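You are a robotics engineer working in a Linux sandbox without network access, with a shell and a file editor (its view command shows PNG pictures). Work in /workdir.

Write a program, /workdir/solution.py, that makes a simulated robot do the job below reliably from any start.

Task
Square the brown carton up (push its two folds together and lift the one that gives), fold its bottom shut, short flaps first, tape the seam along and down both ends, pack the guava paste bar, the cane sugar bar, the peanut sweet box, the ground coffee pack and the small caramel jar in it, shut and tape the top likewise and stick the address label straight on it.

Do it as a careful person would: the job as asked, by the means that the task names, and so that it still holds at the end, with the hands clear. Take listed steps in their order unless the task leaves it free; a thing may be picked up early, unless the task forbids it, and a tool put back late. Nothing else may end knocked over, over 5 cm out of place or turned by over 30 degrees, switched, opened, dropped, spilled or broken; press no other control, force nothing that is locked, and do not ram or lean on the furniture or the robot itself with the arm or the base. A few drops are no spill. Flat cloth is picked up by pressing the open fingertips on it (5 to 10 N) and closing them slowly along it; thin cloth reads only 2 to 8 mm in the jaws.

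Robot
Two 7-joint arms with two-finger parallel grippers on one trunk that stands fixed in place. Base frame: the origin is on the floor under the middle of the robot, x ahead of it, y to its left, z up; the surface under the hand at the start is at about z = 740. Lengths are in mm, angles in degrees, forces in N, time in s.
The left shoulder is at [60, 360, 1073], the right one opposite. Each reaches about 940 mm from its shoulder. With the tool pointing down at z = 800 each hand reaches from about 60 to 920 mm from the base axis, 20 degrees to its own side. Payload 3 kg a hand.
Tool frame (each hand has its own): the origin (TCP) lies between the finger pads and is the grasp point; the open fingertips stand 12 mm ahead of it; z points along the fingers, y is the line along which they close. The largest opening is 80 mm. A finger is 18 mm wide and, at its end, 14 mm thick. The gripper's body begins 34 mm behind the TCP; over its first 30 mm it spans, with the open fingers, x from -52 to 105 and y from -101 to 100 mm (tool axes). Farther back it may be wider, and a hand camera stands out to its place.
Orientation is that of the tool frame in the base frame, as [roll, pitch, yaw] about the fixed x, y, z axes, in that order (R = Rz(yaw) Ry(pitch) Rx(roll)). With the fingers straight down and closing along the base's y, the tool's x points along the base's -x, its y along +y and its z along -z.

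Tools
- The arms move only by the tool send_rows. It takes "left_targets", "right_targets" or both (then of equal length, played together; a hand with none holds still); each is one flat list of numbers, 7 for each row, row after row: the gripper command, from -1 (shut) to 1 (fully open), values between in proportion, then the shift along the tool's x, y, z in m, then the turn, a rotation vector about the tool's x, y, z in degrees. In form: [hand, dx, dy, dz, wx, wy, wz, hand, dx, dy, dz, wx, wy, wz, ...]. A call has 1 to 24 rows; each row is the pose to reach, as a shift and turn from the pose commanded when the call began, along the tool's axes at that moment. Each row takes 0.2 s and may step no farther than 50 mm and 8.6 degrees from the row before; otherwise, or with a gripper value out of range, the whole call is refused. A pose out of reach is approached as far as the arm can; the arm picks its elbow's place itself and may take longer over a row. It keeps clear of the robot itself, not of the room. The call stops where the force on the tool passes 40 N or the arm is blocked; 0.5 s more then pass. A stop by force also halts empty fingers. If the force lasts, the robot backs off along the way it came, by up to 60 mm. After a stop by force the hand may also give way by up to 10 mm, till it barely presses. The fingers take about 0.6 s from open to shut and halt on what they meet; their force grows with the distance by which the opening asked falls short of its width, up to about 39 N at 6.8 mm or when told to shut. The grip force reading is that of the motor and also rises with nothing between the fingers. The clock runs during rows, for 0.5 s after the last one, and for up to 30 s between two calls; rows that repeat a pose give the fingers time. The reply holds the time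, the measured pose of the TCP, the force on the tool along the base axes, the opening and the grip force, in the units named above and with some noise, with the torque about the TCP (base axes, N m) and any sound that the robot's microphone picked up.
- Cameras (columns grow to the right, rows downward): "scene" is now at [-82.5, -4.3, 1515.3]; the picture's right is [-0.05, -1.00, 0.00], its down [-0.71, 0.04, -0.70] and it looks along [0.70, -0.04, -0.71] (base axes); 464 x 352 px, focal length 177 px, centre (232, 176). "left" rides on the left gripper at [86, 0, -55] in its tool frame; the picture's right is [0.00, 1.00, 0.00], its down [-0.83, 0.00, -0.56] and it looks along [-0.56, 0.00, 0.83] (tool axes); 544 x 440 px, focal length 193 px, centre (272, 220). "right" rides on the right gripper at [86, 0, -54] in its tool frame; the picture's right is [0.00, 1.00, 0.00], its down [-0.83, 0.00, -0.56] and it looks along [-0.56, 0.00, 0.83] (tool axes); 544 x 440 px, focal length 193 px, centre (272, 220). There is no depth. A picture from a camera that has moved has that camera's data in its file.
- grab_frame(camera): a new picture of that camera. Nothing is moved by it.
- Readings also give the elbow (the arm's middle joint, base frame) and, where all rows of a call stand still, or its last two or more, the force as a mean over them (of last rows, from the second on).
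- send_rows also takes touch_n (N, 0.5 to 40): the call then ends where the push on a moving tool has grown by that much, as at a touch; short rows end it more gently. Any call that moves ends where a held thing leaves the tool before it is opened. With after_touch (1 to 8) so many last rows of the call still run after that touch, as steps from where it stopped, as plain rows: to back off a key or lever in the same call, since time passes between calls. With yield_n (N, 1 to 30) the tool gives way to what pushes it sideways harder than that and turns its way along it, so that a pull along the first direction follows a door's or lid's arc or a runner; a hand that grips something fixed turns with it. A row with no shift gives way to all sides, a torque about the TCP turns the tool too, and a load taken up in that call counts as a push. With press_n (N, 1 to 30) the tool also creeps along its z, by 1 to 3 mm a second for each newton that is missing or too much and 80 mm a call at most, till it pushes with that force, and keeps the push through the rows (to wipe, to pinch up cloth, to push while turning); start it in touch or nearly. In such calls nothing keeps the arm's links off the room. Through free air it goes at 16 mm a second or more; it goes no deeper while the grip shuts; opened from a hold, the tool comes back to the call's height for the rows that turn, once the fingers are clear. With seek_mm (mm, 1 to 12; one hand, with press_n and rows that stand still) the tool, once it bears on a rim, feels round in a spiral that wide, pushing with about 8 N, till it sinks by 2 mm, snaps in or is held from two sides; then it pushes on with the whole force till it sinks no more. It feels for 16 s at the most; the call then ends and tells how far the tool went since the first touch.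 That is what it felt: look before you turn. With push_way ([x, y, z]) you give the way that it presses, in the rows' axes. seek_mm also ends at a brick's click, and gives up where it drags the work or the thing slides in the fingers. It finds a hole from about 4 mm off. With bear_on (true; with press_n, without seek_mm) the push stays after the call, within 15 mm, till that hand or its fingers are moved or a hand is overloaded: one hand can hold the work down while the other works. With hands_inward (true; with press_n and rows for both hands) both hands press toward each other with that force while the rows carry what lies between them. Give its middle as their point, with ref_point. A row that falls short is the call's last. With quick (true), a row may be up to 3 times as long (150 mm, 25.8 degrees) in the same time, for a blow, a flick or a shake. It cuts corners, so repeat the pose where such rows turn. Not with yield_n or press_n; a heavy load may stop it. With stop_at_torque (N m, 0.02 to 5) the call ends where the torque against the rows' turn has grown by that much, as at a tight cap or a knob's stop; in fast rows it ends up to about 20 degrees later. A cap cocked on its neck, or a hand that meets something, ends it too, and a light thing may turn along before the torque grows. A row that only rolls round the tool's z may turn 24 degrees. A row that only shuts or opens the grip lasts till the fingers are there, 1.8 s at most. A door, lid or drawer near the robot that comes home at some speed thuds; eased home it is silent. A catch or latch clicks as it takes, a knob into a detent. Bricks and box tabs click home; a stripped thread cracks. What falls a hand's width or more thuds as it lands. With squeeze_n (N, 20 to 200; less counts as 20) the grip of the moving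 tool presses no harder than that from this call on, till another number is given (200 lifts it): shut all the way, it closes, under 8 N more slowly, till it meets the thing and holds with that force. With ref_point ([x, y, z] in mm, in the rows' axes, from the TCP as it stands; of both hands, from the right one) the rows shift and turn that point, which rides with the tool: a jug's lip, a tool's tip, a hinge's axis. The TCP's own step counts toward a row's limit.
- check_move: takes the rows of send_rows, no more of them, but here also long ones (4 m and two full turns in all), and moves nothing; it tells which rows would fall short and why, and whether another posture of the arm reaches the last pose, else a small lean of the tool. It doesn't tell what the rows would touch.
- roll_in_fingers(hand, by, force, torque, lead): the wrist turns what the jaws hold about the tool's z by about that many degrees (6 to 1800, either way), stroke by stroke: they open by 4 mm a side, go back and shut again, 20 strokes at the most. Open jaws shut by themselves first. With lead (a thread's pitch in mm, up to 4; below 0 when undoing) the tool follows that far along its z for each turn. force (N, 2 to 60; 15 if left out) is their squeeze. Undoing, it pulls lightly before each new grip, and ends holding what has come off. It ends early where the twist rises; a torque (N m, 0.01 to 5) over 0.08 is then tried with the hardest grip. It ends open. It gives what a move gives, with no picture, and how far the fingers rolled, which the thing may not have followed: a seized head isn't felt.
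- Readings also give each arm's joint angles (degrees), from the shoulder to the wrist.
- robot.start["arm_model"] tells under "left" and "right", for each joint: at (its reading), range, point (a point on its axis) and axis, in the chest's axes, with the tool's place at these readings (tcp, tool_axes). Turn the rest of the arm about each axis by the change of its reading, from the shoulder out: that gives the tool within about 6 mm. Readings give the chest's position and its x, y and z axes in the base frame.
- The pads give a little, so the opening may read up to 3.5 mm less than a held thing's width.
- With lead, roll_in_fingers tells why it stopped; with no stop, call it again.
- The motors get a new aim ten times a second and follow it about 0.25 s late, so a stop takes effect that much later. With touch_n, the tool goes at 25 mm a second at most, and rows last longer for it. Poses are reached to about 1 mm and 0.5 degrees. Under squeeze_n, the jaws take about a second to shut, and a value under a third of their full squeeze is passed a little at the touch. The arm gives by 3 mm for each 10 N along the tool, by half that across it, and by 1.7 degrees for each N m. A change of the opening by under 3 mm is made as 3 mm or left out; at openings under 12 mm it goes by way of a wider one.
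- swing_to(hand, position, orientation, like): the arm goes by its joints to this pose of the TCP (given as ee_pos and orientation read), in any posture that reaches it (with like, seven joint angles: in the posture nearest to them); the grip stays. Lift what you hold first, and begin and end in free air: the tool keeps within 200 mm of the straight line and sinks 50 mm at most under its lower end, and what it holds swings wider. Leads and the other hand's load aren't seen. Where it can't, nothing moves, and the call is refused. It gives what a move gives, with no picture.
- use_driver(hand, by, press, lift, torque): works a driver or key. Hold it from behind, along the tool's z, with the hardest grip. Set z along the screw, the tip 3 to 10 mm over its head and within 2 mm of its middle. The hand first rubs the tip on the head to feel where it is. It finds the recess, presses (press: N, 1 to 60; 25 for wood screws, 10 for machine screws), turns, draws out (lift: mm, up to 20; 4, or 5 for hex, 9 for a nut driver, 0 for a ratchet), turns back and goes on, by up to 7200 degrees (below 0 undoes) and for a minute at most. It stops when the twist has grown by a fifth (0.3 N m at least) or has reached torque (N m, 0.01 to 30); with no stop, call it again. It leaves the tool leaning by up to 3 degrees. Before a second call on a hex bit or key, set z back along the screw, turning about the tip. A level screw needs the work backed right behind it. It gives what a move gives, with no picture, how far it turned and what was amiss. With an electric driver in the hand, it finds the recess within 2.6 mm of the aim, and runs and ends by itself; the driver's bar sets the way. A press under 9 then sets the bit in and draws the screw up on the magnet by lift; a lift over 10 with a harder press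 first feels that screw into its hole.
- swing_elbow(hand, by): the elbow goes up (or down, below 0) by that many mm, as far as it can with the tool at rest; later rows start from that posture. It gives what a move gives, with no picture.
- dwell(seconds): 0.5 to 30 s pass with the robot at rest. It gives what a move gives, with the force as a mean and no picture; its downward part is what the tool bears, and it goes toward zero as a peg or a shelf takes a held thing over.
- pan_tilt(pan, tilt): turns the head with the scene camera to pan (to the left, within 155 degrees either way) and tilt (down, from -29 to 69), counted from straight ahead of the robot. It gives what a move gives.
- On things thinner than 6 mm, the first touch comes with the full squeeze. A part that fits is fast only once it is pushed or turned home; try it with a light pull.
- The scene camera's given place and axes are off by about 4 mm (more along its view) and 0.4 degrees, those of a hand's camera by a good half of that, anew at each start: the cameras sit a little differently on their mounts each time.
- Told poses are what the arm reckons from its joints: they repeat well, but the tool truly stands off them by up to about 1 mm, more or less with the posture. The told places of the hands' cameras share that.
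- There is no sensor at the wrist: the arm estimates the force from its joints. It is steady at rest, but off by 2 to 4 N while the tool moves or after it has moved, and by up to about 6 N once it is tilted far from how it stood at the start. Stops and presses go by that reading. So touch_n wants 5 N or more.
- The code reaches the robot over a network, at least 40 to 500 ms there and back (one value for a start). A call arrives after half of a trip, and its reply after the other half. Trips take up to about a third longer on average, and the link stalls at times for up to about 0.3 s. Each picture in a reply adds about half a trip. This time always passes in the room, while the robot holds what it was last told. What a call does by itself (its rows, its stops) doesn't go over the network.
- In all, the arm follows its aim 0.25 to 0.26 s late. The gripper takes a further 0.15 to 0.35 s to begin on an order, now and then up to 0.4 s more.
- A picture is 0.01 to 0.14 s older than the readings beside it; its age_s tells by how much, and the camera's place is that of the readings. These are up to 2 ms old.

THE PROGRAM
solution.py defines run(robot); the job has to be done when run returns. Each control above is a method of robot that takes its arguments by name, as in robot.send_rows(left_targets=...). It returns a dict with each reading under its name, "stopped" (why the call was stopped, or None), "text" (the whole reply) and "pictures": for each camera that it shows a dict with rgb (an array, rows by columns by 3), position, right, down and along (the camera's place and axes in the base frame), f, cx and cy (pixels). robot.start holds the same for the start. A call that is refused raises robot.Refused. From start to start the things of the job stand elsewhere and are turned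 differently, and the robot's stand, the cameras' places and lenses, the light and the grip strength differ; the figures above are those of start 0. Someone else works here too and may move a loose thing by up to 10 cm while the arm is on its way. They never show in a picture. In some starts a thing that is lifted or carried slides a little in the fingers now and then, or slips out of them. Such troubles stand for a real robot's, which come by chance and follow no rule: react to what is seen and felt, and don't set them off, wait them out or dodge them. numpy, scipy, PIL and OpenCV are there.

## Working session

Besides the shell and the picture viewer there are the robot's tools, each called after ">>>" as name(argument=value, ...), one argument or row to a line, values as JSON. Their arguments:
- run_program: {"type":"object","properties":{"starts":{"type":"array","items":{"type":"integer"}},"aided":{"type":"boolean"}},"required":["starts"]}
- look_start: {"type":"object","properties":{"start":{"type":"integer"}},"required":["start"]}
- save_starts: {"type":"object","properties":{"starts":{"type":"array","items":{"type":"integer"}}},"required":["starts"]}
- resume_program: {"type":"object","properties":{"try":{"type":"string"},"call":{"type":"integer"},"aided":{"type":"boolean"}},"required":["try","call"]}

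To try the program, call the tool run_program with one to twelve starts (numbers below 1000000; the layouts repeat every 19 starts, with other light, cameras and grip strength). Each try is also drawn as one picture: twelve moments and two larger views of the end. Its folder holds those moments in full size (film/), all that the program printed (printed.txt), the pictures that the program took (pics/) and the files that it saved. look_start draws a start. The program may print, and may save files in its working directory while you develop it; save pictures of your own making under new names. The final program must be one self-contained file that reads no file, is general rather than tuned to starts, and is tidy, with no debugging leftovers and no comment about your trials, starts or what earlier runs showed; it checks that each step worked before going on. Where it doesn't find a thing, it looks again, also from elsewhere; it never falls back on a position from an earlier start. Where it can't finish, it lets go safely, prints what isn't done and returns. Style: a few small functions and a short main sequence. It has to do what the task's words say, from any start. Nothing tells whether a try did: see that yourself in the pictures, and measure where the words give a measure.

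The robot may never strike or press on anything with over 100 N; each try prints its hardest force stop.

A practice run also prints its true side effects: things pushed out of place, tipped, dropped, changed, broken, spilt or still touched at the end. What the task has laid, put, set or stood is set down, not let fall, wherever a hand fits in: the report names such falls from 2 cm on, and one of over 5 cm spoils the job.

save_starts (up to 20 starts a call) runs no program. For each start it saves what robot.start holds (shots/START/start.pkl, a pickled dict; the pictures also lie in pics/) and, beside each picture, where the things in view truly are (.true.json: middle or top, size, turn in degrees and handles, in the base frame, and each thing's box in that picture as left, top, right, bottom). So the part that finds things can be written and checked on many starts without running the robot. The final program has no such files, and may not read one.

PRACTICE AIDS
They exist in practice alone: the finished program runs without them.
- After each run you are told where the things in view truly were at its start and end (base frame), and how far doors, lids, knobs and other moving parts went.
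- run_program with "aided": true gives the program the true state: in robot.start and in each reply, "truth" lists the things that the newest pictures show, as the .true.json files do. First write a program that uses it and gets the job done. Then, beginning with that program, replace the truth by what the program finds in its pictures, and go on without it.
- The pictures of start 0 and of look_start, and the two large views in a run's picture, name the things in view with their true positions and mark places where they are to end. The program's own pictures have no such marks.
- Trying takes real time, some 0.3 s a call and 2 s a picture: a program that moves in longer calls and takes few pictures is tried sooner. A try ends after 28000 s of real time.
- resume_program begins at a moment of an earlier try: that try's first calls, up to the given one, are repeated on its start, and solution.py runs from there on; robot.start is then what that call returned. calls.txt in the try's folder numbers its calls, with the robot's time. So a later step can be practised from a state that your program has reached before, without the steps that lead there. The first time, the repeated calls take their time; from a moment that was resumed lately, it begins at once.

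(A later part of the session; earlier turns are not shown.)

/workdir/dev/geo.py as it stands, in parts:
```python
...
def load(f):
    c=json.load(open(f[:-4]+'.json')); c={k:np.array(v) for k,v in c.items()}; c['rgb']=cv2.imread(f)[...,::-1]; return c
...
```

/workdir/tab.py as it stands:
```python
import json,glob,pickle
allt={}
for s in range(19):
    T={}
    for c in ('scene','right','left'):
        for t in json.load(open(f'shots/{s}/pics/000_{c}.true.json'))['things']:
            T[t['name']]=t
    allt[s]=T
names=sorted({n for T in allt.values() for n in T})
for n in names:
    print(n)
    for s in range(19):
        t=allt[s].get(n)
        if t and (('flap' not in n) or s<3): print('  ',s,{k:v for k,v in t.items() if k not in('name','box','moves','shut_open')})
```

View /tmp/m.png

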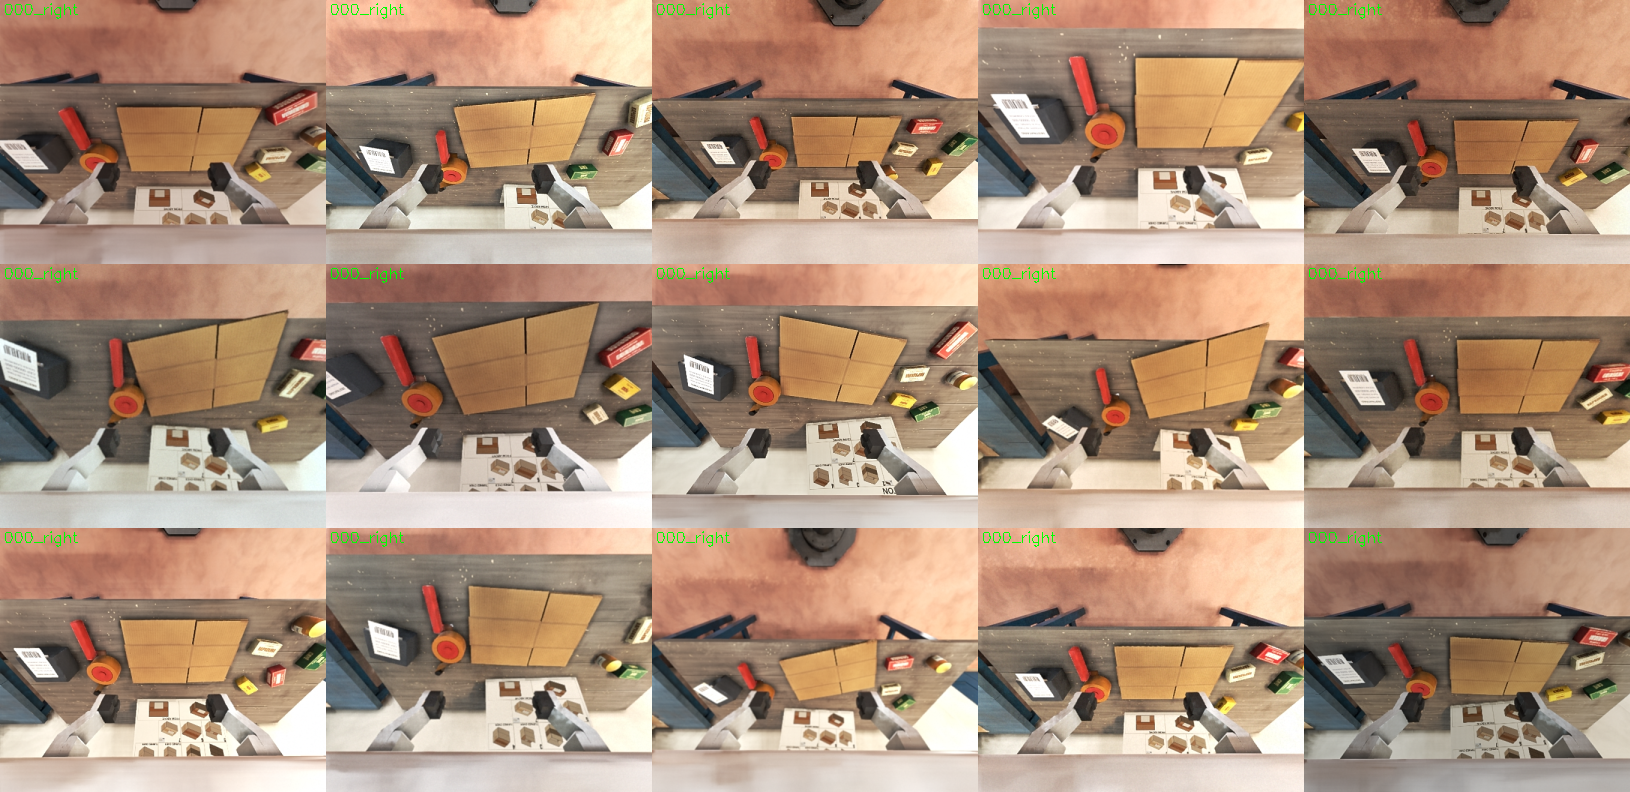

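```bash
cd /workdir; python3 tab.py | cut -c1-250; cat dev/geo.py; cat dev/kin.py | head -70; python3 -c "
import json;print(json.load(open('shots/3/pics/000_right.true.json'))['things'][:30:4]); print(json.load(open('shots/3/pics/000_right.json')))" | cut -c1-2500
```

```text
address label
   0 {'centre': [695.0, -485.0, 815.0], 'size': [76.0, 114.0, 0.0], 'yaw': -90.0, 'tilt': 0, 'foot_top_z': [814.0, 816.0]}
   1 {'centre': [728.0, -510.0, 815.0], 'size': [76.0, 114.0, 0.0], 'yaw': -105.0, 'tilt': 0, 'foot_top_z': [814.0, 816.0]}
   2 {'centre': [695.0, -585.0, 815.0], 'size': [76.0, 114.0, 0.0], 'yaw': -90.0, 'tilt': 0, 'foot_top_z': [814.0, 816.0]}
   3 {'centre': [695.0, -535.0, 815.0], 'size': [76.0, 114.0, 0.0], 'yaw': -90.0, 'tilt': 0, 'foot_top_z': [814.0, 816.0]}
   4 {'centre': [695.0, -385.0, 815.0], 'size': [76.0, 114.0, 0.0], 'yaw': -90.0, 'tilt': 0, 'foot_top_z': [814.0, 816.0]}
   5 {'centre': [665.0, -553.0, 815.0], 'size': [76.0, 114.0, 0.0], 'yaw': -117.0, 'tilt': 0, 'foot_top_z': [814.0, 816.0]}
   6 {'centre': [674.0, -577.0, 815.0], 'size': [76.0, 114.0, 0.0], 'yaw': -70.0, 'tilt': 0, 'foot_top_z': [814.0, 816.0]}
   7 {'centre': [705.0, -370.0, 815.0], 'size': [76.0, 114.0, 0.0], 'yaw': -115.0, 'tilt': 0, 'foot_top_z': [814.0, 816.0]}
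   8 {'centre': [880.0, -528.0, 815.0], 'size': [76.0, 114.0, 0.0], 'yaw': -54.0, 'tilt': 0, 'foot_top_z': [814.0, 816.0]}
   9 {'centre': [695.0, -435.0, 815.0], 'size': [76.0, 114.0, 0.0], 'yaw': -90.0, 'tilt': 0, 'foot_top_z': [814.0, 816.0]}
   10 {'centre': [695.0, -535.0, 815.0], 'size': [76.0, 114.0, 0.0], 'yaw': -90.0, 'tilt': 0, 'foot_top_z': [814.0, 816.0]}
   11 {'centre': [737.0, -493.0, 815.0], 'size': [76.0, 114.0, 0.0], 'yaw': -110.0, 'tilt': 0, 'foot_top_z': [814.0, 816.0]}
   12 {'centre': [737.0, -512.0, 815.0], 'size': [76.0, 114.0, 0.0], 'yaw': -61.0, 'tilt': 0, 'foot_top_z': [814.0, 816.0]}
   13 {'centre': [695.0, -435.0, 815.0], 'size': [76.0, 114.0, 0.0], 'yaw': -90.0, 'tilt': 0, 'foot_top_z': [814.0, 816.0]}
   14 {'centre': [660.0, -624.0, 815.0], 'size': [76.0, 114.0, 0.0], 'yaw': -85.0, 'tilt': 0, 'foot_top_z': [814.0, 816.0]}
   15 {'centre': [765.0, -436.0, 815.0], 'size': [76.0, 114.0, 0.0], 'yaw': -51.0, 'tilt': 0, 'foot_top_z': [814.0, 816.0]}
   16 {'centre': [715.0, -531.0, 815.0], 'size': [76.0, 114.0, 0.0], 'yaw': -100.0, 'tilt': 0, 'foot_top_z': [814.0, 816.0]}
   17 {'centre': [695.0, -485.0, 815.0], 'size': [76.0, 114.0, 0.0], 'yaw': -90.0, 'tilt': 0, 'foot_top_z': [814.0, 816.0]}
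   18 {'centre': [695.0, -485.0, 815.0], 'size': [76.0, 114.0, 0.0], 'yaw': -90.0, 'tilt': 0, 'foot_top_z': [814.0, 816.0]}
brown carton
   1 {'centre': [677.0, 43.0, 742.0], 'size': [240.0, 101.0, 4.0], 'yaw': -84.0, 'tilt': 0, 'foot_top_z': [740.0, 743.0]}
   2 {'centre': [710.0, -25.0, 742.0], 'size': [240.0, 101.0, 4.0], 'yaw': -90.0, 'tilt': 0, 'foot_top_z': [740.0, 743.0]}
   3 {'centre': [710.0, 25.0, 742.0], 'size': [240.0, 101.0, 4.0], 'yaw': -90.0, 'tilt': 0, 'foot_top_z': [740.0, 743.0]}
   5 {'centre': [708.0, 8.0, 742.0], 'size': [240.0, 101.0, 4.0], 'yaw': -80.0, 'tilt': 0, 'foot_top_z': [740.0, 743.0]}
   6 {'centre': [676.0, 15.0, 742.0], 'size': [240.0, 101.0, 4.0], 'yaw': -80.0, 'tilt': 0, 'foot_top_z': [740.0, 743.0]}
   8 {'centre': [682.0, 75.0, 742.0], 'size': [240.0, 101.0, 4.0], 'yaw': -75.0, 'tilt': 0, 'foot_top_z': [740.0, 743.0]}
   10 {'centre': [710.0, 25.0, 742.0], 'size': [240.0, 101.0, 4.0], 'yaw': -90.0, 'tilt': 0, 'foot_top_z': [740.0, 743.0]}
   12 {'centre': [664.0, 110.0, 742.0], 'size': [240.0, 101.0, 4.0], 'yaw': -76.0, 'tilt': 0, 'foot_top_z': [740.0, 743.0]}
   13 {'centre': [710.0, 125.0, 742.0], 'size': [240.0, 101.0, 4.0], 'yaw': -90.0, 'tilt': 0, 'foot_top_z': [740.0, 743.0]}
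   15 {'centre': [652.0, 232.0, 742.0], 'size': [240.0, 101.0, 4.0], 'yaw': -78.0, 'tilt': 0, 'foot_top_z': [740.0, 743.0]}
   16 {'centre': [683.0, 55.0, 742.0], 'size': [240.0, 101.0, 4.0], 'yaw': -86.0, 'tilt': 0, 'foot_top_z': [740.0, 743.0]}
   18 {'centre': [663.0, 72.0, 742.0], 'size': [240.0, 101.0, 4.0], 'yaw': -87.0, 'tilt': 0, 'foot_top_z': [740.0, 743.0]}
brown carton back bottom flap
   0 {'centre': [616.0, -95.0, 752.0], 'handles': [[581.0, -134.0, 752.0]], 'axis': [0.0, -1.0, 0.0], 'pivot': [659.0, -95.0, 752.0], 'now': 0.0}
   1 {'centre': [600.0, -136.0, 752.0], 'handles': [[570.0, -178.0, 752.0]], 'axis': [0.1, -1.0, 0.0], 'pivot': [643.0, -132.0, 752.0], 'now': 0.0}
   2 {'centre': [616.0, -195.0, 752.0], 'handles': [[581.0, -234.0, 752.0]], 'axis': [0.0, -1.0, 0.0], 'pivot': [659.0, -195.0, 752.0], 'now': 0.0}
brown carton back top flap
   0 {'centre': [804.0, -95.0, 752.0], 'handles': [[839.0, -95.0, 752.0]], 'axis': [0.0, 1.0, 0.0], 'pivot': [761.0, -95.0, 752.0], 'now': 0.0}
   1 {'centre': [787.0, -117.0, 752.0], 'handles': [[822.0, -114.0, 752.0]], 'axis': [-0.1, 1.0, 0.0], 'pivot': [744.0, -122.0, 752.0], 'now': 0.0}
brown carton back wall
   0 {'centre': [710.0, -95.0, 752.0], 'axis': [-1.0, 0.0, 0.0], 'pivot': [710.0, -215.0, 750.0], 'now': 178.0}
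   1 {'centre': [694.0, -127.0, 752.0], 'axis': [-1.0, -0.1, 0.0], 'pivot': [706.0, -246.0, 750.0], 'now': 178.0}
   2 {'centre': [710.0, -195.0, 752.0], 'axis': [-1.0, 0.0, 0.0], 'pivot': [710.0, -315.0, 750.0], 'now': 178.0}
   3 {'centre': [710.0, -145.0, 752.0], 'axis': [-1.0, 0.0, 0.0], 'pivot': [710.0, -265.0, 750.0], 'now': 178.0}
   4 {'centre': [710.0, 5.0, 752.0], 'axis': [-1.0, 0.0, 0.0], 'pivot': [710.0, -115.0, 750.0], 'now': 178.0}
   5 {'centre': [737.0, -159.0, 752.0], 'axis': [-0.98, -0.18, 0.0], 'pivot': [758.0, -277.0, 750.0], 'now': 178.0}
   6 {'centre': [707.0, -152.0, 752.0], 'axis': [-0.98, -0.18, 0.0], 'pivot': [728.0, -270.0, 750.0], 'now': 178.0}
   7 {'centre': [698.0, -9.0, 752.0], 'axis': [-0.99, 0.15, 0.0], 'pivot': [679.0, -128.0, 750.0], 'now': 178.0}
   8 {'centre': [727.0, -89.0, 752.0], 'axis': [-0.97, -0.26, 0.0], 'pivot': [758.0, -205.0, 750.0], 'now': 178.0}
   9 {'centre': [710.0, -45.0, 752.0], 'axis': [-1.0, 0.0, 0.0], 'pivot': [710.0, -165.0, 750.0], 'now': 178.0}
   10 {'centre': [710.0, -145.0, 752.0], 'axis': [-1.0, 0.0, 0.0], 'pivot': [710.0, -265.0, 750.0], 'now': 178.0}
   11 {'centre': [734.0, -117.0, 752.0], 'axis': [-1.0, 0.06, 0.0], 'pivot': [727.0, -236.0, 750.0], 'now': 178.0}
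   13 {'centre': [710.0, -45.0, 752.0], 'axis': [-1.0, 0.0, 0.0], 'pivot': [710.0, -165.0, 750.0], 'now': 178.0}
   14 {'centre': [716.0, -172.0, 752.0], 'axis': [-1.0, 0.06, 0.0], 'pivot': [709.0, -292.0, 750.0], 'now': 178.0}
   15 {'centre': [687.0, 66.0, 752.0], 'axis': [-0.98, -0.21, 0.0], 'pivot': [712.0, -51.0, 750.0], 'now': 178.0}
   16 {'centre': [695.0, -115.0, 752.0], 'axis': [-1.0, -0.07, 0.0], 'pivot': [704.0, -234.0, 750.0], 'now': 178.0}
   17 {'centre': [710.0, -95.0, 752.0], 'axis': [-1.0, 0.0, 0.0], 'pivot': [710.0, -215.0, 750.0], 'now': 178.0}
   18 {'centre': [671.0, -98.0, 752.0], 'axis': [-1.0, -0.05, 0.0], 'pivot': [677.0, -217.0, 750.0], 'now': 178.0}
brown carton front bottom flap
   0 {'centre': [616.0, 75.0, 742.0], 'handles': [[581.0, 114.0, 742.0]], 'axis': [0.0, 1.0, 0.0], 'pivot': [659.0, 75.0, 742.0], 'now': 0.0}
   1 {'centre': [583.0, 33.0, 742.0], 'handles': [[545.0, 69.0, 742.0]], 'axis': [-0.1, 1.0, 0.0], 'pivot': [626.0, 37.0, 742.0], 'now': 0.0}
   2 {'centre': [616.0, -25.0, 742.0], 'handles': [[581.0, 14.0, 742.0]], 'axis': [0.0, 1.0, 0.0], 'pivot': [659.0, -25.0, 742.0], 'now': 0.0}
brown carton front top flap
   0 {'centre': [804.0, 75.0, 742.0], 'handles': [[839.0, 75.0, 742.0]], 'axis': [0.0, -1.0, 0.0], 'pivot': [761.0, 75.0, 742.0], 'now': 0.0}
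   1 {'centre': [770.0, 52.0, 742.0], 'handles': [[805.0, 55.0, 742.0]], 'axis': [0.1, -1.0, 0.0], 'pivot': [727.0, 48.0, 742.0], 'now': 0.0}
   2 {'centre': [804.0, -25.0, 742.0], 'handles': [[839.0, -25.0, 742.0]], 'axis': [0.0, -1.0, 0.0], 'pivot': [761.0, -25.0, 742.0], 'now': 0.0}
brown carton inside
   0 {'top': [665.0, 75.0, 828.0], 'size': [228.0, 158.0], 'yaw': -90.0}
   1 {'top': [632.0, 38.0, 828.0], 'size': [228.0, 158.0], 'yaw': -84.0}
   2 {'top': [665.0, -25.0, 828.0], 'size': [228.0, 158.0], 'yaw': -90.0}
   3 {'top': [665.0, 25.0, 828.0], 'size': [228.0, 158.0], 'yaw': -90.0}
   4 {'top': [665.0, 175.0, 828.0], 'size': [228.0, 158.0], 'yaw': -90.0}
   5 {'top': [664.0, 0.0, 828.0], 'size': [228.0, 158.0], 'yaw': -80.0}
   6 {'top': [632.0, 7.0, 828.0], 'size': [228.0, 158.0], 'yaw': -80.0}
   7 {'top': [680.0, 166.0, 828.0], 'size': [228.0, 158.0], 'yaw': -99.0}
   8 {'top': [639.0, 63.0, 828.0], 'size': [228.0, 158.0], 'yaw': -75.0}
   9 {'top': [665.0, 125.0, 828.0], 'size': [228.0, 158.0], 'yaw': -90.0}
   10 {'top': [665.0, 25.0, 828.0], 'size': [228.0, 158.0], 'yaw': -90.0}
   11 {'top': [699.0, 56.0, 828.0], 'size': [228.0, 158.0], 'yaw': -93.0}
   12 {'top': [621.0, 99.0, 828.0], 'size': [228.0, 158.0], 'yaw': -76.0}
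   13 {'top': [665.0, 125.0, 828.0], 'size': [228.0, 158.0], 'yaw': -90.0}
   14 {'top': [682.0, 0.0, 828.0], 'size': [228.0, 158.0], 'yaw': -93.0}
   15 {'top': [609.0, 223.0, 828.0], 'size': [228.0, 158.0], 'yaw': -78.0}
   16 {'top': [639.0, 52.0, 828.0], 'size': [228.0, 158.0], 'yaw': -86.0}
   17 {'top': [665.0, 75.0, 828.0], 'size': [228.0, 158.0], 'yaw': -90.0}
   18 {'top': [619.0, 70.0, 828.0], 'size': [228.0, 158.0], 'yaw': -87.0}
brown carton left bottom flap
   0 {'centre': [620.0, 110.0, 749.0], 'handles': [[585.0, 83.0, 750.0]], 'axis': [0.0, -1.0, 0.03], 'pivot': [663.0, 110.0, 749.0], 'now': 0.0}
   1 {'centre': [584.0, 69.0, 749.0], 'handles': [[552.0, 38.0, 750.0]], 'axis': [0.1, -0.99, 0.03], 'pivot': [627.0, 73.0, 749.0], 'now': 0.0}
   2 {'centre': [620.0, 10.0, 749.0], 'handles': [[585.0, -17.0, 750.0]], 'axis': [0.0, -1.0, 0.03], 'pivot': [663.0, 10.0, 749.0], 'now': 0.0}
brown carton left top flap
   2 {'centre': [800.0, 10.0, 749.0], 'handles': [[835.0, 10.0, 749.0]], 'axis': [0.0, 1.0, -0.03], 'pivot': [757.0, 10.0, 749.0], 'now': 0.0}
brown carton left wall
   0 {'centre': [710.0, 110.0, 749.0], 'axis': [-1.0, 0.0, 0.0], 'pivot': [710.0, 25.0, 750.0], 'now': 2.0}
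   1 {'centre': [673.0, 77.0, 749.0], 'axis': [-1.0, -0.1, 0.0], 'pivot': [682.0, -7.0, 750.0], 'now': 2.0}
   2 {'centre': [710.0, 10.0, 749.0], 'axis': [-1.0, 0.0, 0.0], 'pivot': [710.0, -75.0, 750.0], 'now': 2.0}
   3 {'centre': [710.0, 60.0, 749.0], 'axis': [-1.0, 0.0, 0.0], 'pivot': [710.0, -25.0, 750.0], 'now': 2.0}
   4 {'centre': [710.0, 210.0, 749.0], 'axis': [-1.0, 0.0, 0.0], 'pivot': [710.0, 125.0, 750.0], 'now': 2.0}
   5 {'centre': [701.0, 43.0, 749.0], 'axis': [-0.98, -0.18, 0.0], 'pivot': [716.0, -41.0, 750.0], 'now': 2.0}
   6 {'centre': [669.0, 50.0, 749.0], 'axis': [-0.98, -0.18, 0.0], 'pivot': [685.0, -34.0, 750.0], 'now': 2.0}
   7 {'centre': [729.0, 194.0, 749.0], 'axis': [-0.99, 0.15, 0.0], 'pivot': [716.0, 110.0, 750.0], 'now': 2.0}
   8 {'centre': [673.0, 109.0, 749.0], 'axis': [-0.97, -0.26, 0.0], 'pivot': [695.0, 26.0, 750.0], 'now': 2.0}
   9 {'centre': [710.0, 160.0, 749.0], 'axis': [-1.0, 0.0, 0.0], 'pivot': [710.0, 75.0, 750.0], 'now': 2.0}
   10 {'centre': [710.0, 60.0, 749.0], 'axis': [-1.0, 0.0, 0.0], 'pivot': [710.0, -25.0, 750.0], 'now': 2.0}
   11 {'centre': [746.0, 88.0, 749.0], 'axis': [-1.0, 0.06, 0.0], 'pivot': [741.0, 3.0, 750.0], 'now': 2.0}
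   13 {'centre': [710.0, 160.0, 749.0], 'axis': [-1.0, 0.0, 0.0], 'pivot': [710.0, 75.0, 750.0], 'now': 2.0}
   14 {'centre': [728.0, 33.0, 749.0], 'axis': [-1.0, 0.06, 0.0], 'pivot': [723.0, -52.0, 750.0], 'now': 2.0}
   15 {'centre': [645.0, 267.0, 749.0], 'axis': [-0.98, -0.21, 0.0], 'pivot': [663.0, 183.0, 750.0], 'now': 2.0}
   16 {'centre': [681.0, 90.0, 749.0], 'axis': [-1.0, -0.07, 0.0], 'pivot': [687.0, 5.0, 750.0], 'now': 2.0}
   17 {'centre': [710.0, 110.0, 749.0], 'axis': [-1.0, 0.0, 0.0], 'pivot': [710.0, 25.0, 750.0], 'now': 2.0}
   18 {'centre': [662.0, 107.0, 749.0], 'axis': [-1.0, -0.05, 0.0], 'pivot': [666.0, 22.0, 750.0], 'now': 2.0}
brown carton right bottom flap
   0 {'centre': [620.0, -130.0, 745.0], 'handles': [[585.0, -103.0, 744.0]], 'axis': [0.0, 1.0, -0.03], 'pivot': [663.0, -130.0, 745.0], 'now': -0.0}
cane sugar bar
   0 {'centre': [755.0, 309.0, 754.0], 'size': [85.0, 50.0, 28.0], 'yaw': -83.0, 'tilt': 0, 'foot_top_z': [740.0, 768.0]}
   1 {'centre': [581.0, 307.0, 754.0], 'size': [85.0, 50.0, 28.0], 'yaw': 30.0, 'tilt': 0, 'foot_top_z': [740.0, 768.0]}
   2 {'centre': [729.0, 157.0, 754.0], 'size': [85.0, 50.0, 28.0], 'yaw': 79.0, 'tilt': 0, 'foot_top_z': [740.0, 768.0]}
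   3 {'centre': [889.0, 184.0, 754.0], 'size': [85.0, 50.0, 28.0], 'yaw': 103.0, 'tilt': 0, 'foot_top_z': [740.0, 768.0]}
   4 {'centre': [699.0, 594.0, 754.0], 'size': [85.0, 50.0, 28.0], 'yaw': -83.0, 'tilt': 0, 'foot_top_z': [740.0, 768.0]}
   5 {'centre': [749.0, 217.0, 754.0], 'size': [85.0, 50.0, 28.0], 'yaw': 169.0, 'tilt': 0, 'foot_top_z': [740.0, 768.0]}
   6 {'centre': [860.0, 263.0, 754.0], 'size': [85.0, 50.0, 28.0], 'yaw': -134.0, 'tilt': 0, 'foot_top_z': [740.0, 768.0]}
   7 {'centre': [720.0, 357.0, 754.0], 'size': [85.0, 50.0, 28.0], 'yaw': -85.0, 'tilt': 0, 'foot_top_z': [740.0, 768.0]}
   8 {'centre': [697.0, 403.0, 754.0], 'size': [85.0, 50.0, 28.0], 'yaw': 104.0, 'tilt': 0, 'foot_top_z': [740.0, 768.0]}
   9 {'centre': [769.0, 333.0, 754.0], 'size': [85.0, 50.0, 28.0], 'yaw': 143.0, 'tilt': 0, 'foot_top_z': [740.0, 768.0]}
   10 {'centre': [671.0, 233.0, 754.0], 'size': [85.0, 50.0, 28.0], 'yaw': 81.0, 'tilt': 0, 'foot_top_z': [740.0, 768.0]}
   11 {'centre': [720.0, 366.0, 754.0], 'size': [85.0, 50.0, 28.0], 'yaw': -170.0, 'tilt': 0, 'foot_top_z': [740.0, 768.0]}
   12 {'centre': [773.0, 333.0, 754.0], 'size': [85.0, 50.0, 28.0], 'yaw': -78.0, 'tilt': 0, 'foot_top_z': [740.0, 768.0]}
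   13 {'centre': [688.0, 309.0, 754.0], 'size': [85.0, 50.0, 28.0], 'yaw': -69.0, 'tilt': 0, 'foot_top_z': [740.0, 768.0]}
   14 {'centre': [662.0, 209.0, 754.0], 'size': [85.0, 50.0, 28.0], 'yaw': -66.0, 'tilt': 0, 'foot_top_z': [740.0, 768.0]}
   15 {'centre': [886.0, 426.0, 754.0], 'size': [85.0, 50.0, 28.0], 'yaw': 6.0, 'tilt': 0, 'foot_top_z': [740.0, 768.0]}
   16 {'centre': [720.0, 303.0, 754.0], 'size': [85.0, 50.0, 28.0], 'yaw': -178.0, 'tilt': 0, 'foot_top_z': [740.0, 768.0]}
   17 {'centre': [648.0, 271.0, 754.0], 'size': [85.0, 50.0, 28.0], 'yaw': -12.0, 'tilt': 0, 'foot_top_z': [740.0, 768.0]}
   18 {'centre': [705.0, 280.0, 754.0], 'size': [85.0, 50.0, 28.0], 'yaw': -88.0, 'tilt': 0, 'foot_top_z': [740.0, 768.0]}
ground coffee pack
   0 {'centre': [794.0, 488.0, 759.0], 'size': [95.0, 52.0, 38.0], 'yaw': 75.0, 'tilt': 0, 'foot_top_z': [740.0, 778.0]}
   1 {'centre': [857.0, 242.0, 759.0], 'size': [95.0, 52.0, 38.0], 'yaw': 94.0, 'tilt': 0, 'foot_top_z': [740.0, 778.0]}
   2 {'centre': [698.0, 369.0, 759.0], 'size': [95.0, 52.0, 38.0], 'yaw': -10.0, 'tilt': 0, 'foot_top_z': [740.0, 778.0]}
   3 {'centre': [784.0, 404.0, 759.0], 'size': [95.0, 52.0, 38.0], 'yaw': -85.0, 'tilt': 0, 'foot_top_z': [740.0, 778.0]}
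   4 {'centre': [831.0, 554.0, 759.0], 'size': [95.0, 52.0, 38.0], 'yaw': 152.0, 'tilt': 0, 'foot_top_z': [740.0, 778.0]}
   5 {'centre': [765.0, 371.0, 759.0], 'size': [95.0, 52.0, 38.0], 'yaw': -84.0, 'tilt': 0, 'foot_top_z': [740.0, 778.0]}
   6 {'centre': [865.0, 412.0, 759.0], 'size': [95.0, 52.0, 38.0], 'yaw': 116.0, 'tilt': 0, 'foot_top_z': [740.0, 778.0]}
< truncated lines 143-153 >
..., 'size': [95.0, 52.0, 38.0], 'yaw': -14.0, 'tilt': 0, 'foot_top_z': [740.0, 778.0]}
   18 {'centre': [736.0, 390.0, 759.0], 'size': [95.0, 52.0, 38.0], 'yaw': 148.0, 'tilt': 0, 'foot_top_z': [740.0, 778.0]}
guava paste bar
   0 {'centre': [575.0, 258.0, 756.0], 'size': [95.0, 48.0, 32.0], 'yaw': -54.0, 'tilt': 0, 'foot_top_z': [740.0, 772.0]}
   1 {'centre': [700.0, 299.0, 756.0], 'size': [95.0, 48.0, 32.0], 'yaw': 13.0, 'tilt': 0, 'foot_top_z': [740.0, 772.0]}
   2 {'centre': [610.0, 180.0, 756.0], 'size': [95.0, 48.0, 32.0], 'yaw': -88.0, 'tilt': 0, 'foot_top_z': [740.0, 772.0]}
   3 {'centre': [640.0, 247.0, 756.0], 'size': [95.0, 48.0, 32.0], 'yaw': 70.0, 'tilt': 0, 'foot_top_z': [740.0, 772.0]}
   4 {'centre': [705.0, 369.0, 756.0], 'size': [95.0, 48.0, 32.0], 'yaw': -170.0, 'tilt': 0, 'foot_top_z': [740.0, 772.0]}
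   5 {'centre': [644.0, 219.0, 756.0], 'size': [95.0, 48.0, 32.0], 'yaw': -94.0, 'tilt': 0, 'foot_top_z': [740.0, 772.0]}
   6 {'centre': [622.0, 216.0, 756.0], 'size': [95.0, 48.0, 32.0], 'yaw': 133.0, 'tilt': 0, 'foot_top_z': [740.0, 772.0]}
   7 {'centre': [609.0, 428.0, 756.0], 'size': [95.0, 48.0, 32.0], 'yaw': 155.0, 'tilt': 0, 'foot_top_z': [740.0, 772.0]}
   8 {'centre': [616.0, 301.0, 756.0], 'size': [95.0, 48.0, 32.0], 'yaw': -99.0, 'tilt': 0, 'foot_top_z': [740.0, 772.0]}
   9 {'centre': [670.0, 318.0, 756.0], 'size': [95.0, 48.0, 32.0], 'yaw': 95.0, 'tilt': 0, 'foot_top_z': [740.0, 772.0]}
   10 {'centre': [806.0, 346.0, 756.0], 'size': [95.0, 48.0, 32.0], 'yaw': -155.0, 'tilt': 0, 'foot_top_z': [740.0, 772.0]}
   11 {'centre': [605.0, 365.0, 756.0], 'size': [95.0, 48.0, 32.0], 'yaw': 52.0, 'tilt': 0, 'foot_top_z': [740.0, 772.0]}
   12 {'centre': [606.0, 307.0, 756.0], 'size': [95.0, 48.0, 32.0], 'yaw': -79.0, 'tilt': 0, 'foot_top_z': [740.0, 772.0]}
   13 {'centre': [599.0, 365.0, 756.0], 'size': [95.0, 48.0, 32.0], 'yaw': -108.0, 'tilt': 0, 'foot_top_z': [740.0, 772.0]}
   14 {'centre': [571.0, 178.0, 756.0], 'size': [95.0, 48.0, 32.0], 'yaw': -99.0, 'tilt': 0, 'foot_top_z': [740.0, 772.0]}
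   15 {'centre': [625.0, 439.0, 756.0], 'size': [95.0, 48.0, 32.0], 'yaw': -43.0, 'tilt': 0, 'foot_top_z': [740.0, 772.0]}
   16 {'centre': [630.0, 424.0, 756.0], 'size': [95.0, 48.0, 32.0], 'yaw': 46.0, 'tilt': 0, 'foot_top_z': [740.0, 772.0]}
   17 {'centre': [888.0, 256.0, 756.0], 'size': [95.0, 48.0, 32.0], 'yaw': 135.0, 'tilt': 0, 'foot_top_z': [740.0, 772.0]}
   18 {'centre': [610.0, 280.0, 756.0], 'size': [95.0, 48.0, 32.0], 'yaw': -88.0, 'tilt': 0, 'foot_top_z': [740.0, 772.0]}
label feeder
   3 {'centre': [721.0, -535.0, 777.0], 'size': [120.0, 118.0, 75.0], 'yaw': -90.0, 'tilt': 0, 'foot_top_z': [740.0, 815.0]}
   9 {'centre': [721.0, -435.0, 777.0], 'size': [120.0, 118.0, 75.0], 'yaw': -90.0, 'tilt': 0, 'foot_top_z': [740.0, 815.0]}
peanut sweet box
   0 {'centre': [847.0, 295.0, 757.0], 'size': [90.0, 45.0, 34.0], 'yaw': 52.0, 'tilt': 0, 'foot_top_z': [740.0, 774.0]}
   1 {'centre': [703.0, 540.0, 757.0], 'size': [90.0, 45.0, 34.0], 'yaw': 98.0, 'tilt': 0, 'foot_top_z': [740.0, 774.0]}
   2 {'centre': [841.0, 340.0, 757.0], 'size': [90.0, 45.0, 34.0], 'yaw': -168.0, 'tilt': 0, 'foot_top_z': [740.0, 774.0]}
   3 {'centre': [727.0, 263.0, 757.0], 'size': [90.0, 45.0, 34.0], 'yaw': 109.0, 'tilt': 0, 'foot_top_z': [740.0, 774.0]}
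   4 {'centre': [860.0, 403.0, 757.0], 'size': [90.0, 45.0, 34.0], 'yaw': -34.0, 'tilt': 0, 'foot_top_z': [740.0, 774.0]}
   5 {'centre': [934.0, 243.0, 757.0], 'size': [90.0, 45.0, 34.0], 'yaw': -67.0, 'tilt': 0, 'foot_top_z': [740.0, 774.0]}
   6 {'centre': [738.0, 280.0, 757.0], 'size': [90.0, 45.0, 34.0], 'yaw': -119.0, 'tilt': 0, 'foot_top_z': [740.0, 774.0]}
   7 {'centre': [840.0, 366.0, 757.0], 'size': [90.0, 45.0, 34.0], 'yaw': -103.0, 'tilt': 0, 'foot_top_z': [740.0, 774.0]}
   8 {'centre': [918.0, 271.0, 757.0], 'size': [90.0, 45.0, 34.0], 'yaw': 93.0, 'tilt': 0, 'foot_top_z': [740.0, 774.0]}
   9 {'centre': [866.0, 470.0, 757.0], 'size': [90.0, 45.0, 34.0], 'yaw': 98.0, 'tilt': 0, 'foot_top_z': [740.0, 774.0]}
   10 {'centre': [859.0, 243.0, 757.0], 'size': [90.0, 45.0, 34.0], 'yaw': 49.0, 'tilt': 0, 'foot_top_z': [740.0, 774.0]}
   11 {'centre': [710.0, 478.0, 757.0], 'size': [90.0, 45.0, 34.0], 'yaw': 5.0, 'tilt': 0, 'foot_top_z': [740.0, 774.0]}
   12 {'centre': [928.0, 256.0, 757.0], 'size': [90.0, 45.0, 34.0], 'yaw': -74.0, 'tilt': 0, 'foot_top_z': [740.0, 774.0]}
   13 {'centre': [890.0, 330.0, 757.0], 'size': [90.0, 45.0, 34.0], 'yaw': -9.0, 'tilt': 0, 'foot_top_z': [740.0, 774.0]}
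   14 {'centre': [845.0, 184.0, 757.0], 'size': [90.0, 45.0, 34.0], 'yaw': -68.0, 'tilt': 0, 'foot_top_z': [740.0, 774.0]}
   15 {'centre': [636.0, 630.0, 757.0], 'size': [90.0, 45.0, 34.0], 'yaw': -101.0, 'tilt': 0, 'foot_top_z': [740.0, 774.0]}
   16 {'centre': [870.0, 240.0, 757.0], 'size': [90.0, 45.0, 34.0], 'yaw': 106.0, 'tilt': 0, 'foot_top_z': [740.0, 774.0]}
   17 {'centre': [821.0, 438.0, 757.0], 'size': [90.0, 45.0, 34.0], 'yaw': -116.0, 'tilt': 0, 'foot_top_z': [740.0, 774.0]}
   18 {'centre': [867.0, 281.0, 757.0], 'size': [90.0, 45.0, 34.0], 'yaw': 126.0, 'tilt': 0, 'foot_top_z': [740.0, 774.0]}
red tape gun
   0 {'centre': [724.0, -316.0, 769.0], 'size': [307.0, 125.0, 58.0], 'yaw': 2.0, 'tilt': 0, 'foot_top_z': [740.0, 798.0], 'handles': [[631.0, -337.0, 769.0]]}
   1 {'centre': [803.0, -305.0, 769.0], 'size': [307.0, 125.0, 58.0], 'yaw': -5.0, 'tilt': 0, 'foot_top_z': [740.0, 798.0], 'handles': [[708.0, -313.0, 769.0]]}
   3 {'centre': [724.0, -366.0, 769.0], 'size': [307.0, 125.0, 58.0], 'yaw': 2.0, 'tilt': 0, 'foot_top_z': [740.0, 798.0], 'handles': [[631.0, -387.0, 769.0]]}
   4 {'centre': [724.0, -216.0, 769.0], 'size': [307.0, 125.0, 58.0], 'yaw': 2.0, 'tilt': 0, 'foot_top_z': [740.0, 798.0], 'handles': [[631.0, -237.0, 769.0]]}
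   5 {'centre': [766.0, -328.0, 769.0], 'size': [307.0, 125.0, 58.0], 'yaw': -9.0, 'tilt': 0, 'foot_top_z': [740.0, 798.0], 'handles': [[671.0, -330.0, 769.0]]}
   6 {'centre': [739.0, -374.0, 769.0], 'size': [307.0, 125.0, 58.0], 'yaw': 0.0, 'tilt': 0, 'foot_top_z': [740.0, 798.0], 'handles': [[646.0, -390.0, 769.0]]}
   7 {'centre': [751.0, -200.0, 769.0], 'size': [307.0, 125.0, 58.0], 'yaw': -8.0, 'tilt': 0, 'foot_top_z': [740.0, 798.0], 'handles': [[656.0, -204.0, 769.0]]}
   8 {'centre': [803.0, -317.0, 769.0], 'size': [307.0, 125.0, 58.0], 'yaw': 2.0, 'tilt': 0, 'foot_top_z': [740.0, 798.0], 'handles': [[711.0, -337.0, 769.0]]}
   9 {'centre': [724.0, -266.0, 769.0], 'size': [307.0, 125.0, 58.0], 'yaw': 2.0, 'tilt': 0, 'foot_top_z': [740.0, 798.0], 'handles': [[631.0, -287.0, 769.0]]}
   10 {'centre': [724.0, -366.0, 769.0], 'size': [307.0, 125.0, 58.0], 'yaw': 2.0, 'tilt': 0, 'foot_top_z': [740.0, 798.0], 'handles': [[631.0, -387.0, 769.0]]}
   11 {'centre': [743.0, -320.0, 769.0], 'size': [307.0, 125.0, 58.0], 'yaw': -1.0, 'tilt': 0, 'foot_top_z': [740.0, 798.0], 'handles': [[649.0, -337.0, 769.0]]}
   13 {'centre': [724.0, -266.0, 769.0], 'size': [307.0, 125.0, 58.0], 'yaw': 2.0, 'tilt': 0, 'foot_top_z': [740.0, 798.0], 'handles': [[631.0, -287.0, 769.0]]}
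   14 {'centre': [741.0, -424.0, 769.0], 'size': [307.0, 125.0, 58.0], 'yaw': 8.0, 'tilt': 0, 'foot_top_z': [740.0, 798.0], 'handles': [[651.0, -455.0, 769.0]]}
   15 {'centre': [714.0, -205.0, 769.0], 'size': [307.0, 125.0, 58.0], 'yaw': 12.0, 'tilt': 0, 'foot_top_z': [740.0, 798.0], 'handles': [[627.0, -242.0, 769.0]]}
   17 {'centre': [724.0, -316.0, 769.0], 'size': [307.0, 125.0, 58.0], 'yaw': 2.0, 'tilt': 0, 'foot_top_z': [740.0, 798.0], 'handles': [[631.0, -337.0, 769.0]]}
small caramel jar
   0 {'centre': [665.0, 386.0, 770.0], 'size': [52.0, 52.0, 60.0], 'yaw': -84.0, 'tilt': 0, 'foot_top_z': [740.0, 800.0]}
   1 {'centre': [581.0, 513.0, 770.0], 'size': [52.0, 52.0, 60.0], 'yaw': -90.0, 'tilt': 0, 'foot_top_z': [740.0, 800.0]}
   2 {'centre': [868.0, 136.0, 770.0], 'size': [52.0, 52.0, 60.0], 'yaw': -170.0, 'tilt': 0, 'foot_top_z': [740.0, 800.0]}
   3 {'centre': [615.0, 386.0, 770.0], 'size': [52.0, 52.0, 60.0], 'yaw': -27.0, 'tilt': 0, 'foot_top_z': [740.0, 800.0]}
   4 {'centre': [570.0, 477.0, 770.0], 'size': [52.0, 52.0, 60.0], 'yaw': -170.0, 'tilt': 0, 'foot_top_z': [740.0, 800.0]}
   5 {'centre': [865.0, 455.0, 770.0], 'size': [52.0, 52.0, 60.0], 'yaw': -39.0, 'tilt': 0, 'foot_top_z': [740.0, 800.0]}
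   6 {'centre': [680.0, 434.0, 770.0], 'size': [52.0, 52.0, 60.0], 'yaw': -130.0, 'tilt': 0, 'foot_top_z': [740.0, 800.0]}
   7 {'centre': [737.0, 530.0, 770.0], 'size': [52.0, 52.0, 60.0], 'yaw': -31.0, 'tilt': 0, 'foot_top_z': [740.0, 800.0]}
   8 {'centre': [715.0, 301.0, 770.0], 'size': [52.0, 52.0, 60.0], 'yaw': -162.0, 'tilt': 0, 'foot_top_z': [740.0, 800.0]}
   9 {'centre': [567.0, 366.0, 770.0], 'size': [52.0, 52.0, 60.0], 'yaw': 1.0, 'tilt': 0, 'foot_top_z': [740.0, 800.0]}
   10 {'centre': [587.0, 319.0, 770.0], 'size': [52.0, 52.0, 60.0], 'yaw': 78.0, 'tilt': 0, 'foot_top_z': [740.0, 800.0]}
   11 {'centre': [844.0, 301.0, 770.0], 'size': [52.0, 52.0, 60.0], 'yaw': 30.0, 'tilt': 0, 'foot_top_z': [740.0, 800.0]}
   12 {'centre': [601.0, 459.0, 770.0], 'size': [52.0, 52.0, 60.0], 'yaw': -116.0, 'tilt': 0, 'foot_top_z': [740.0, 800.0]}
   13 {'centre': [615.0, 477.0, 770.0], 'size': [52.0, 52.0, 60.0], 'yaw': -46.0, 'tilt': 0, 'foot_top_z': [740.0, 800.0]}
   14 {'centre': [576.0, 306.0, 770.0], 'size': [52.0, 52.0, 60.0], 'yaw': -73.0, 'tilt': 0, 'foot_top_z': [740.0, 800.0]}
   15 {'centre': [554.0, 548.0, 770.0], 'size': [52.0, 52.0, 60.0], 'yaw': 88.0, 'tilt': 0, 'foot_top_z': [740.0, 800.0]}
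   16 {'centre': [847.0, 346.0, 770.0], 'size': [52.0, 52.0, 60.0], 'yaw': 140.0, 'tilt': 0, 'foot_top_z': [740.0, 800.0]}
   17 {'centre': [658.0, 490.0, 770.0], 'size': [52.0, 52.0, 60.0], 'yaw': -168.0, 'tilt': 0, 'foot_top_z': [740.0, 800.0]}
   18 {'centre': [571.0, 403.0, 770.0], 'size': [52.0, 52.0, 60.0], 'yaw': -113.0, 'tilt': 0, 'foot_top_z': [740.0, 800.0]}
import numpy as np,json,cv2
def load(f):
    c=json.load(open(f[:-4]+'.json')); c={k:np.array(v) for k,v in c.items()}; c['rgb']=cv2.imread(f)[...,::-1]; return c
def ray(c,u,v): return c['along']+c['right']*(u-c['cx'])/c['f']+c['down']*(v-c['cy'])/c['f']
def onz(c,u,v,z): d=ray(c,u,v); return c['position']+d*(z-c['position'][2])/d[2]
def proj(c,P):
    d=np.asarray(P,float)-c['position']; z=d@c['along']; return np.stack([c['cx']+c['f']*(d@c['right'])/z,c['cy']+c['f']*(d@c['down'])/z],-1)
def ortho(c,z,x0,x1,y0,y1,s=2,grid=50):
    xs=np.arange(x1,x0,-1/s);ys=np.arange(y1,y0,-1/s)
    X,Y=np.meshgrid(xs,ys,indexing='ij');P=np.stack([X,Y,X*0+z],-1);uv=proj(c,P).astype(np.float32)-.5
    im=cv2.remap(np.ascontiguousarray(c['rgb'][...,::-1]),uv[...,0],uv[...,1],cv2.INTER_CUBIC)
    if grid:
        for x in range(int(np.ceil(x0/grid)*grid),int(x1),grid):
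            r=min(int((x1-x)*s),im.shape[0]-1);im[r,::4]=(0,255,0);cv2.putText(im,str(x),(0,r),0,.4,(0,255,255))
        for y in range(int(np.ceil(y0/grid)*grid),int(y1),grid):
            r=min(int((y1-y)*s),im.shape[1]-1);im[::4,r]=(0,255,0);cv2.putText(im,str(y),(r,10),0,.4,(0,255,255))
    return im
def plane(c,o,ax,ay,x0,x1,y0,y1,s=2,grid=20):
    xs=np.arange(x0,x1,1/s);ys=np.arange(y0,y1,1/s)
    X,Y=np.meshgrid(xs,ys);P=np.array(o)+X[...,None]*np.array(ax)+Y[...,None]*np.array(ay);uv=proj(c,P).astype(np.float32)-.5
    im=cv2.remap(np.ascontiguousarray(c['rgb'][...,::-1]),uv[...,0],uv[...,1],cv2.INTER_CUBIC)
    if grid:
        for y in range(int(np.ceil(y0/grid)*grid),int(y1),grid):
            r=int((y-y0)*s);im[r,::4]=(0,255,0);cv2.putText(im,str(y),(0,r),0,.35,(0,0,255))
        for x in range(int(np.ceil(x0/grid)*grid),int(x1),grid):
            r=int((x-x0)*s);im[::4,r]=(0,255,0);cv2.putText(im,str(x),(r,10),0,.35,(0,0,255))
    return im
import numpy as np, pickle
from scipy.spatial.transform import Rotation as Rot
from lib0 import *
S=pickle.load(open('/workdir/shots/0/start.pkl','rb'))
def rv(a,t):
    K=np.array([[0,-a[2],a[1]],[a[2],0,-a[0]],[-a[1],a[0],0]]); return np.eye(3)+np.sin(t)*K+(1-np.cos(t))*K@K
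class Arm:
    def __init__(s,h):
        m=S['arm_model'][h]; c=np.array(S['chest position'])
        s.q0=np.radians(m['at']); s.P=np.array(m['point'])+c; s.A=np.array([unit(a) for a in m['axis']])
        s.tcp=np.array(m['tcp'])+c; s.R0=np.array(m['tool_axes']).T; s.rng=np.radians(m['range'])
        s.home=np.radians([0,10,0,110,0,60,0])
    def fk(s,q):
        R=np.eye(3);t=np.zeros(3);P=[];A=[]
        for i in range(7):
            p=R@s.P[i]+t;a=R@s.A[i];P.append(p);A.append(a)
            Q=rv(a,q[i]-s.q0[i]);R=Q@R;t=Q@(t-p)+p
        return R@s.tcp+t,R@s.R0,np.array(P),np.array(A)
    def ik(s,p,R,q=None,it=150):
        q=(s.home if q is None else np.radians(q)).copy()
        for k in range(it):
            x,Q,P,A=s.fk(q)
            e=np.r_[(p-x)/300,Rot.from_matrix(R@Q.T).as_rotvec()]
            if np.linalg.norm(e)<1e-3:break
            J=np.vstack([np.cross(A,x-P).T/300,A.T])
            n=np.linalg.norm(e)
            if n>.3:e=e*.3/n
            free=np.ones(7)
            for _ in range(3):
                Jf=J*free
                d=Jf.T@np.linalg.solve(Jf@Jf.T+1e-3*np.eye(6),e)
                bad=((q+d<s.rng[:,0])|(q+d>s.rng[:,1]))&(free>0)
                if not bad.any():break
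                free[bad]=0
            q=np.clip(q+d,s.rng[:,0],s.rng[:,1])
        x,Q,P,A=s.fk(q)
        return np.degrees(q),np.linalg.norm(p-x),np.degrees(Rot.from_matrix(R@Q.T).magnitude()),P
ARM={h:Arm(h) for h in('left','right')}
def chk(h,p,R,q=None,tag=''):
    q,e,a,P=ARM[h].ik(np.array(p,float),R,q)
    print(tag,h,np.round(p),'q',np.round(q).astype(int),'err %.0f %.0f'%(e,a),'elbow',np.round(P[3]),'wrist',np.round(P[4]));return q
if __name__=='__main__':
    print(ARM['right'].fk(np.radians([32, 43, -26, 92, 4, 52, 99]))[0])
    for y in(200,100,0,-100,-200):
        for x in (550,650,750):
            chk('right',(x,y,800),DOWN)
    for y in(150,0,-150):
        chk('right',(600,y,1000),rot('y',-90)@DOWN)
[{'name': 'brown carton', 'centre': [710.0, 25.0, 742.0], 'size': [240.0, 101.0, 4.0], 'yaw': -90.0, 'tilt': 0, 'foot_top_z': [740.0, 743.0]}, {'name': 'peanut sweet box', 'centre': [727.0, 263.0, 757.0], 'size': [90.0, 45.0, 34.0], 'yaw': 109.0, 'tilt': 0, 'foot_top_z': [740.0, 774.0], 'box': [513, 185, 544, 219]}, {'name': 'brown carton back bottom flap', 'centre': [616.0, -145.0, 752.0], 'handles': [[581.0, -184.0, 752.0]], 'moves': 'turns', 'axis': [0.0, -1.0, 0.0], 'pivot': [659.0, -145.0, 752.0], 'now': 0.0, 'shut_open': [90.0, 0.0], 'box': [263, 97, 433, 160]}, {'name': 'label feeder', 'centre': [721.0, -535.0, 777.0], 'size': [120.0, 118.0, 75.0], 'yaw': -90.0, 'tilt': 0, 'foot_top_z': [740.0, 815.0], 'box': [25, 164, 159, 241]}]
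{'position': [565.0, -250.8, 1066.3], 'right': [-0.0014, 1.0, -0.0001], 'down': [0.8272, 0.0013, 0.5619], 'along': [0.5618, 0.0006, -0.8272], 'f': 193.2, 'cx': 272.0, 'cy': 220.0, 'age_s': 0.025}
```

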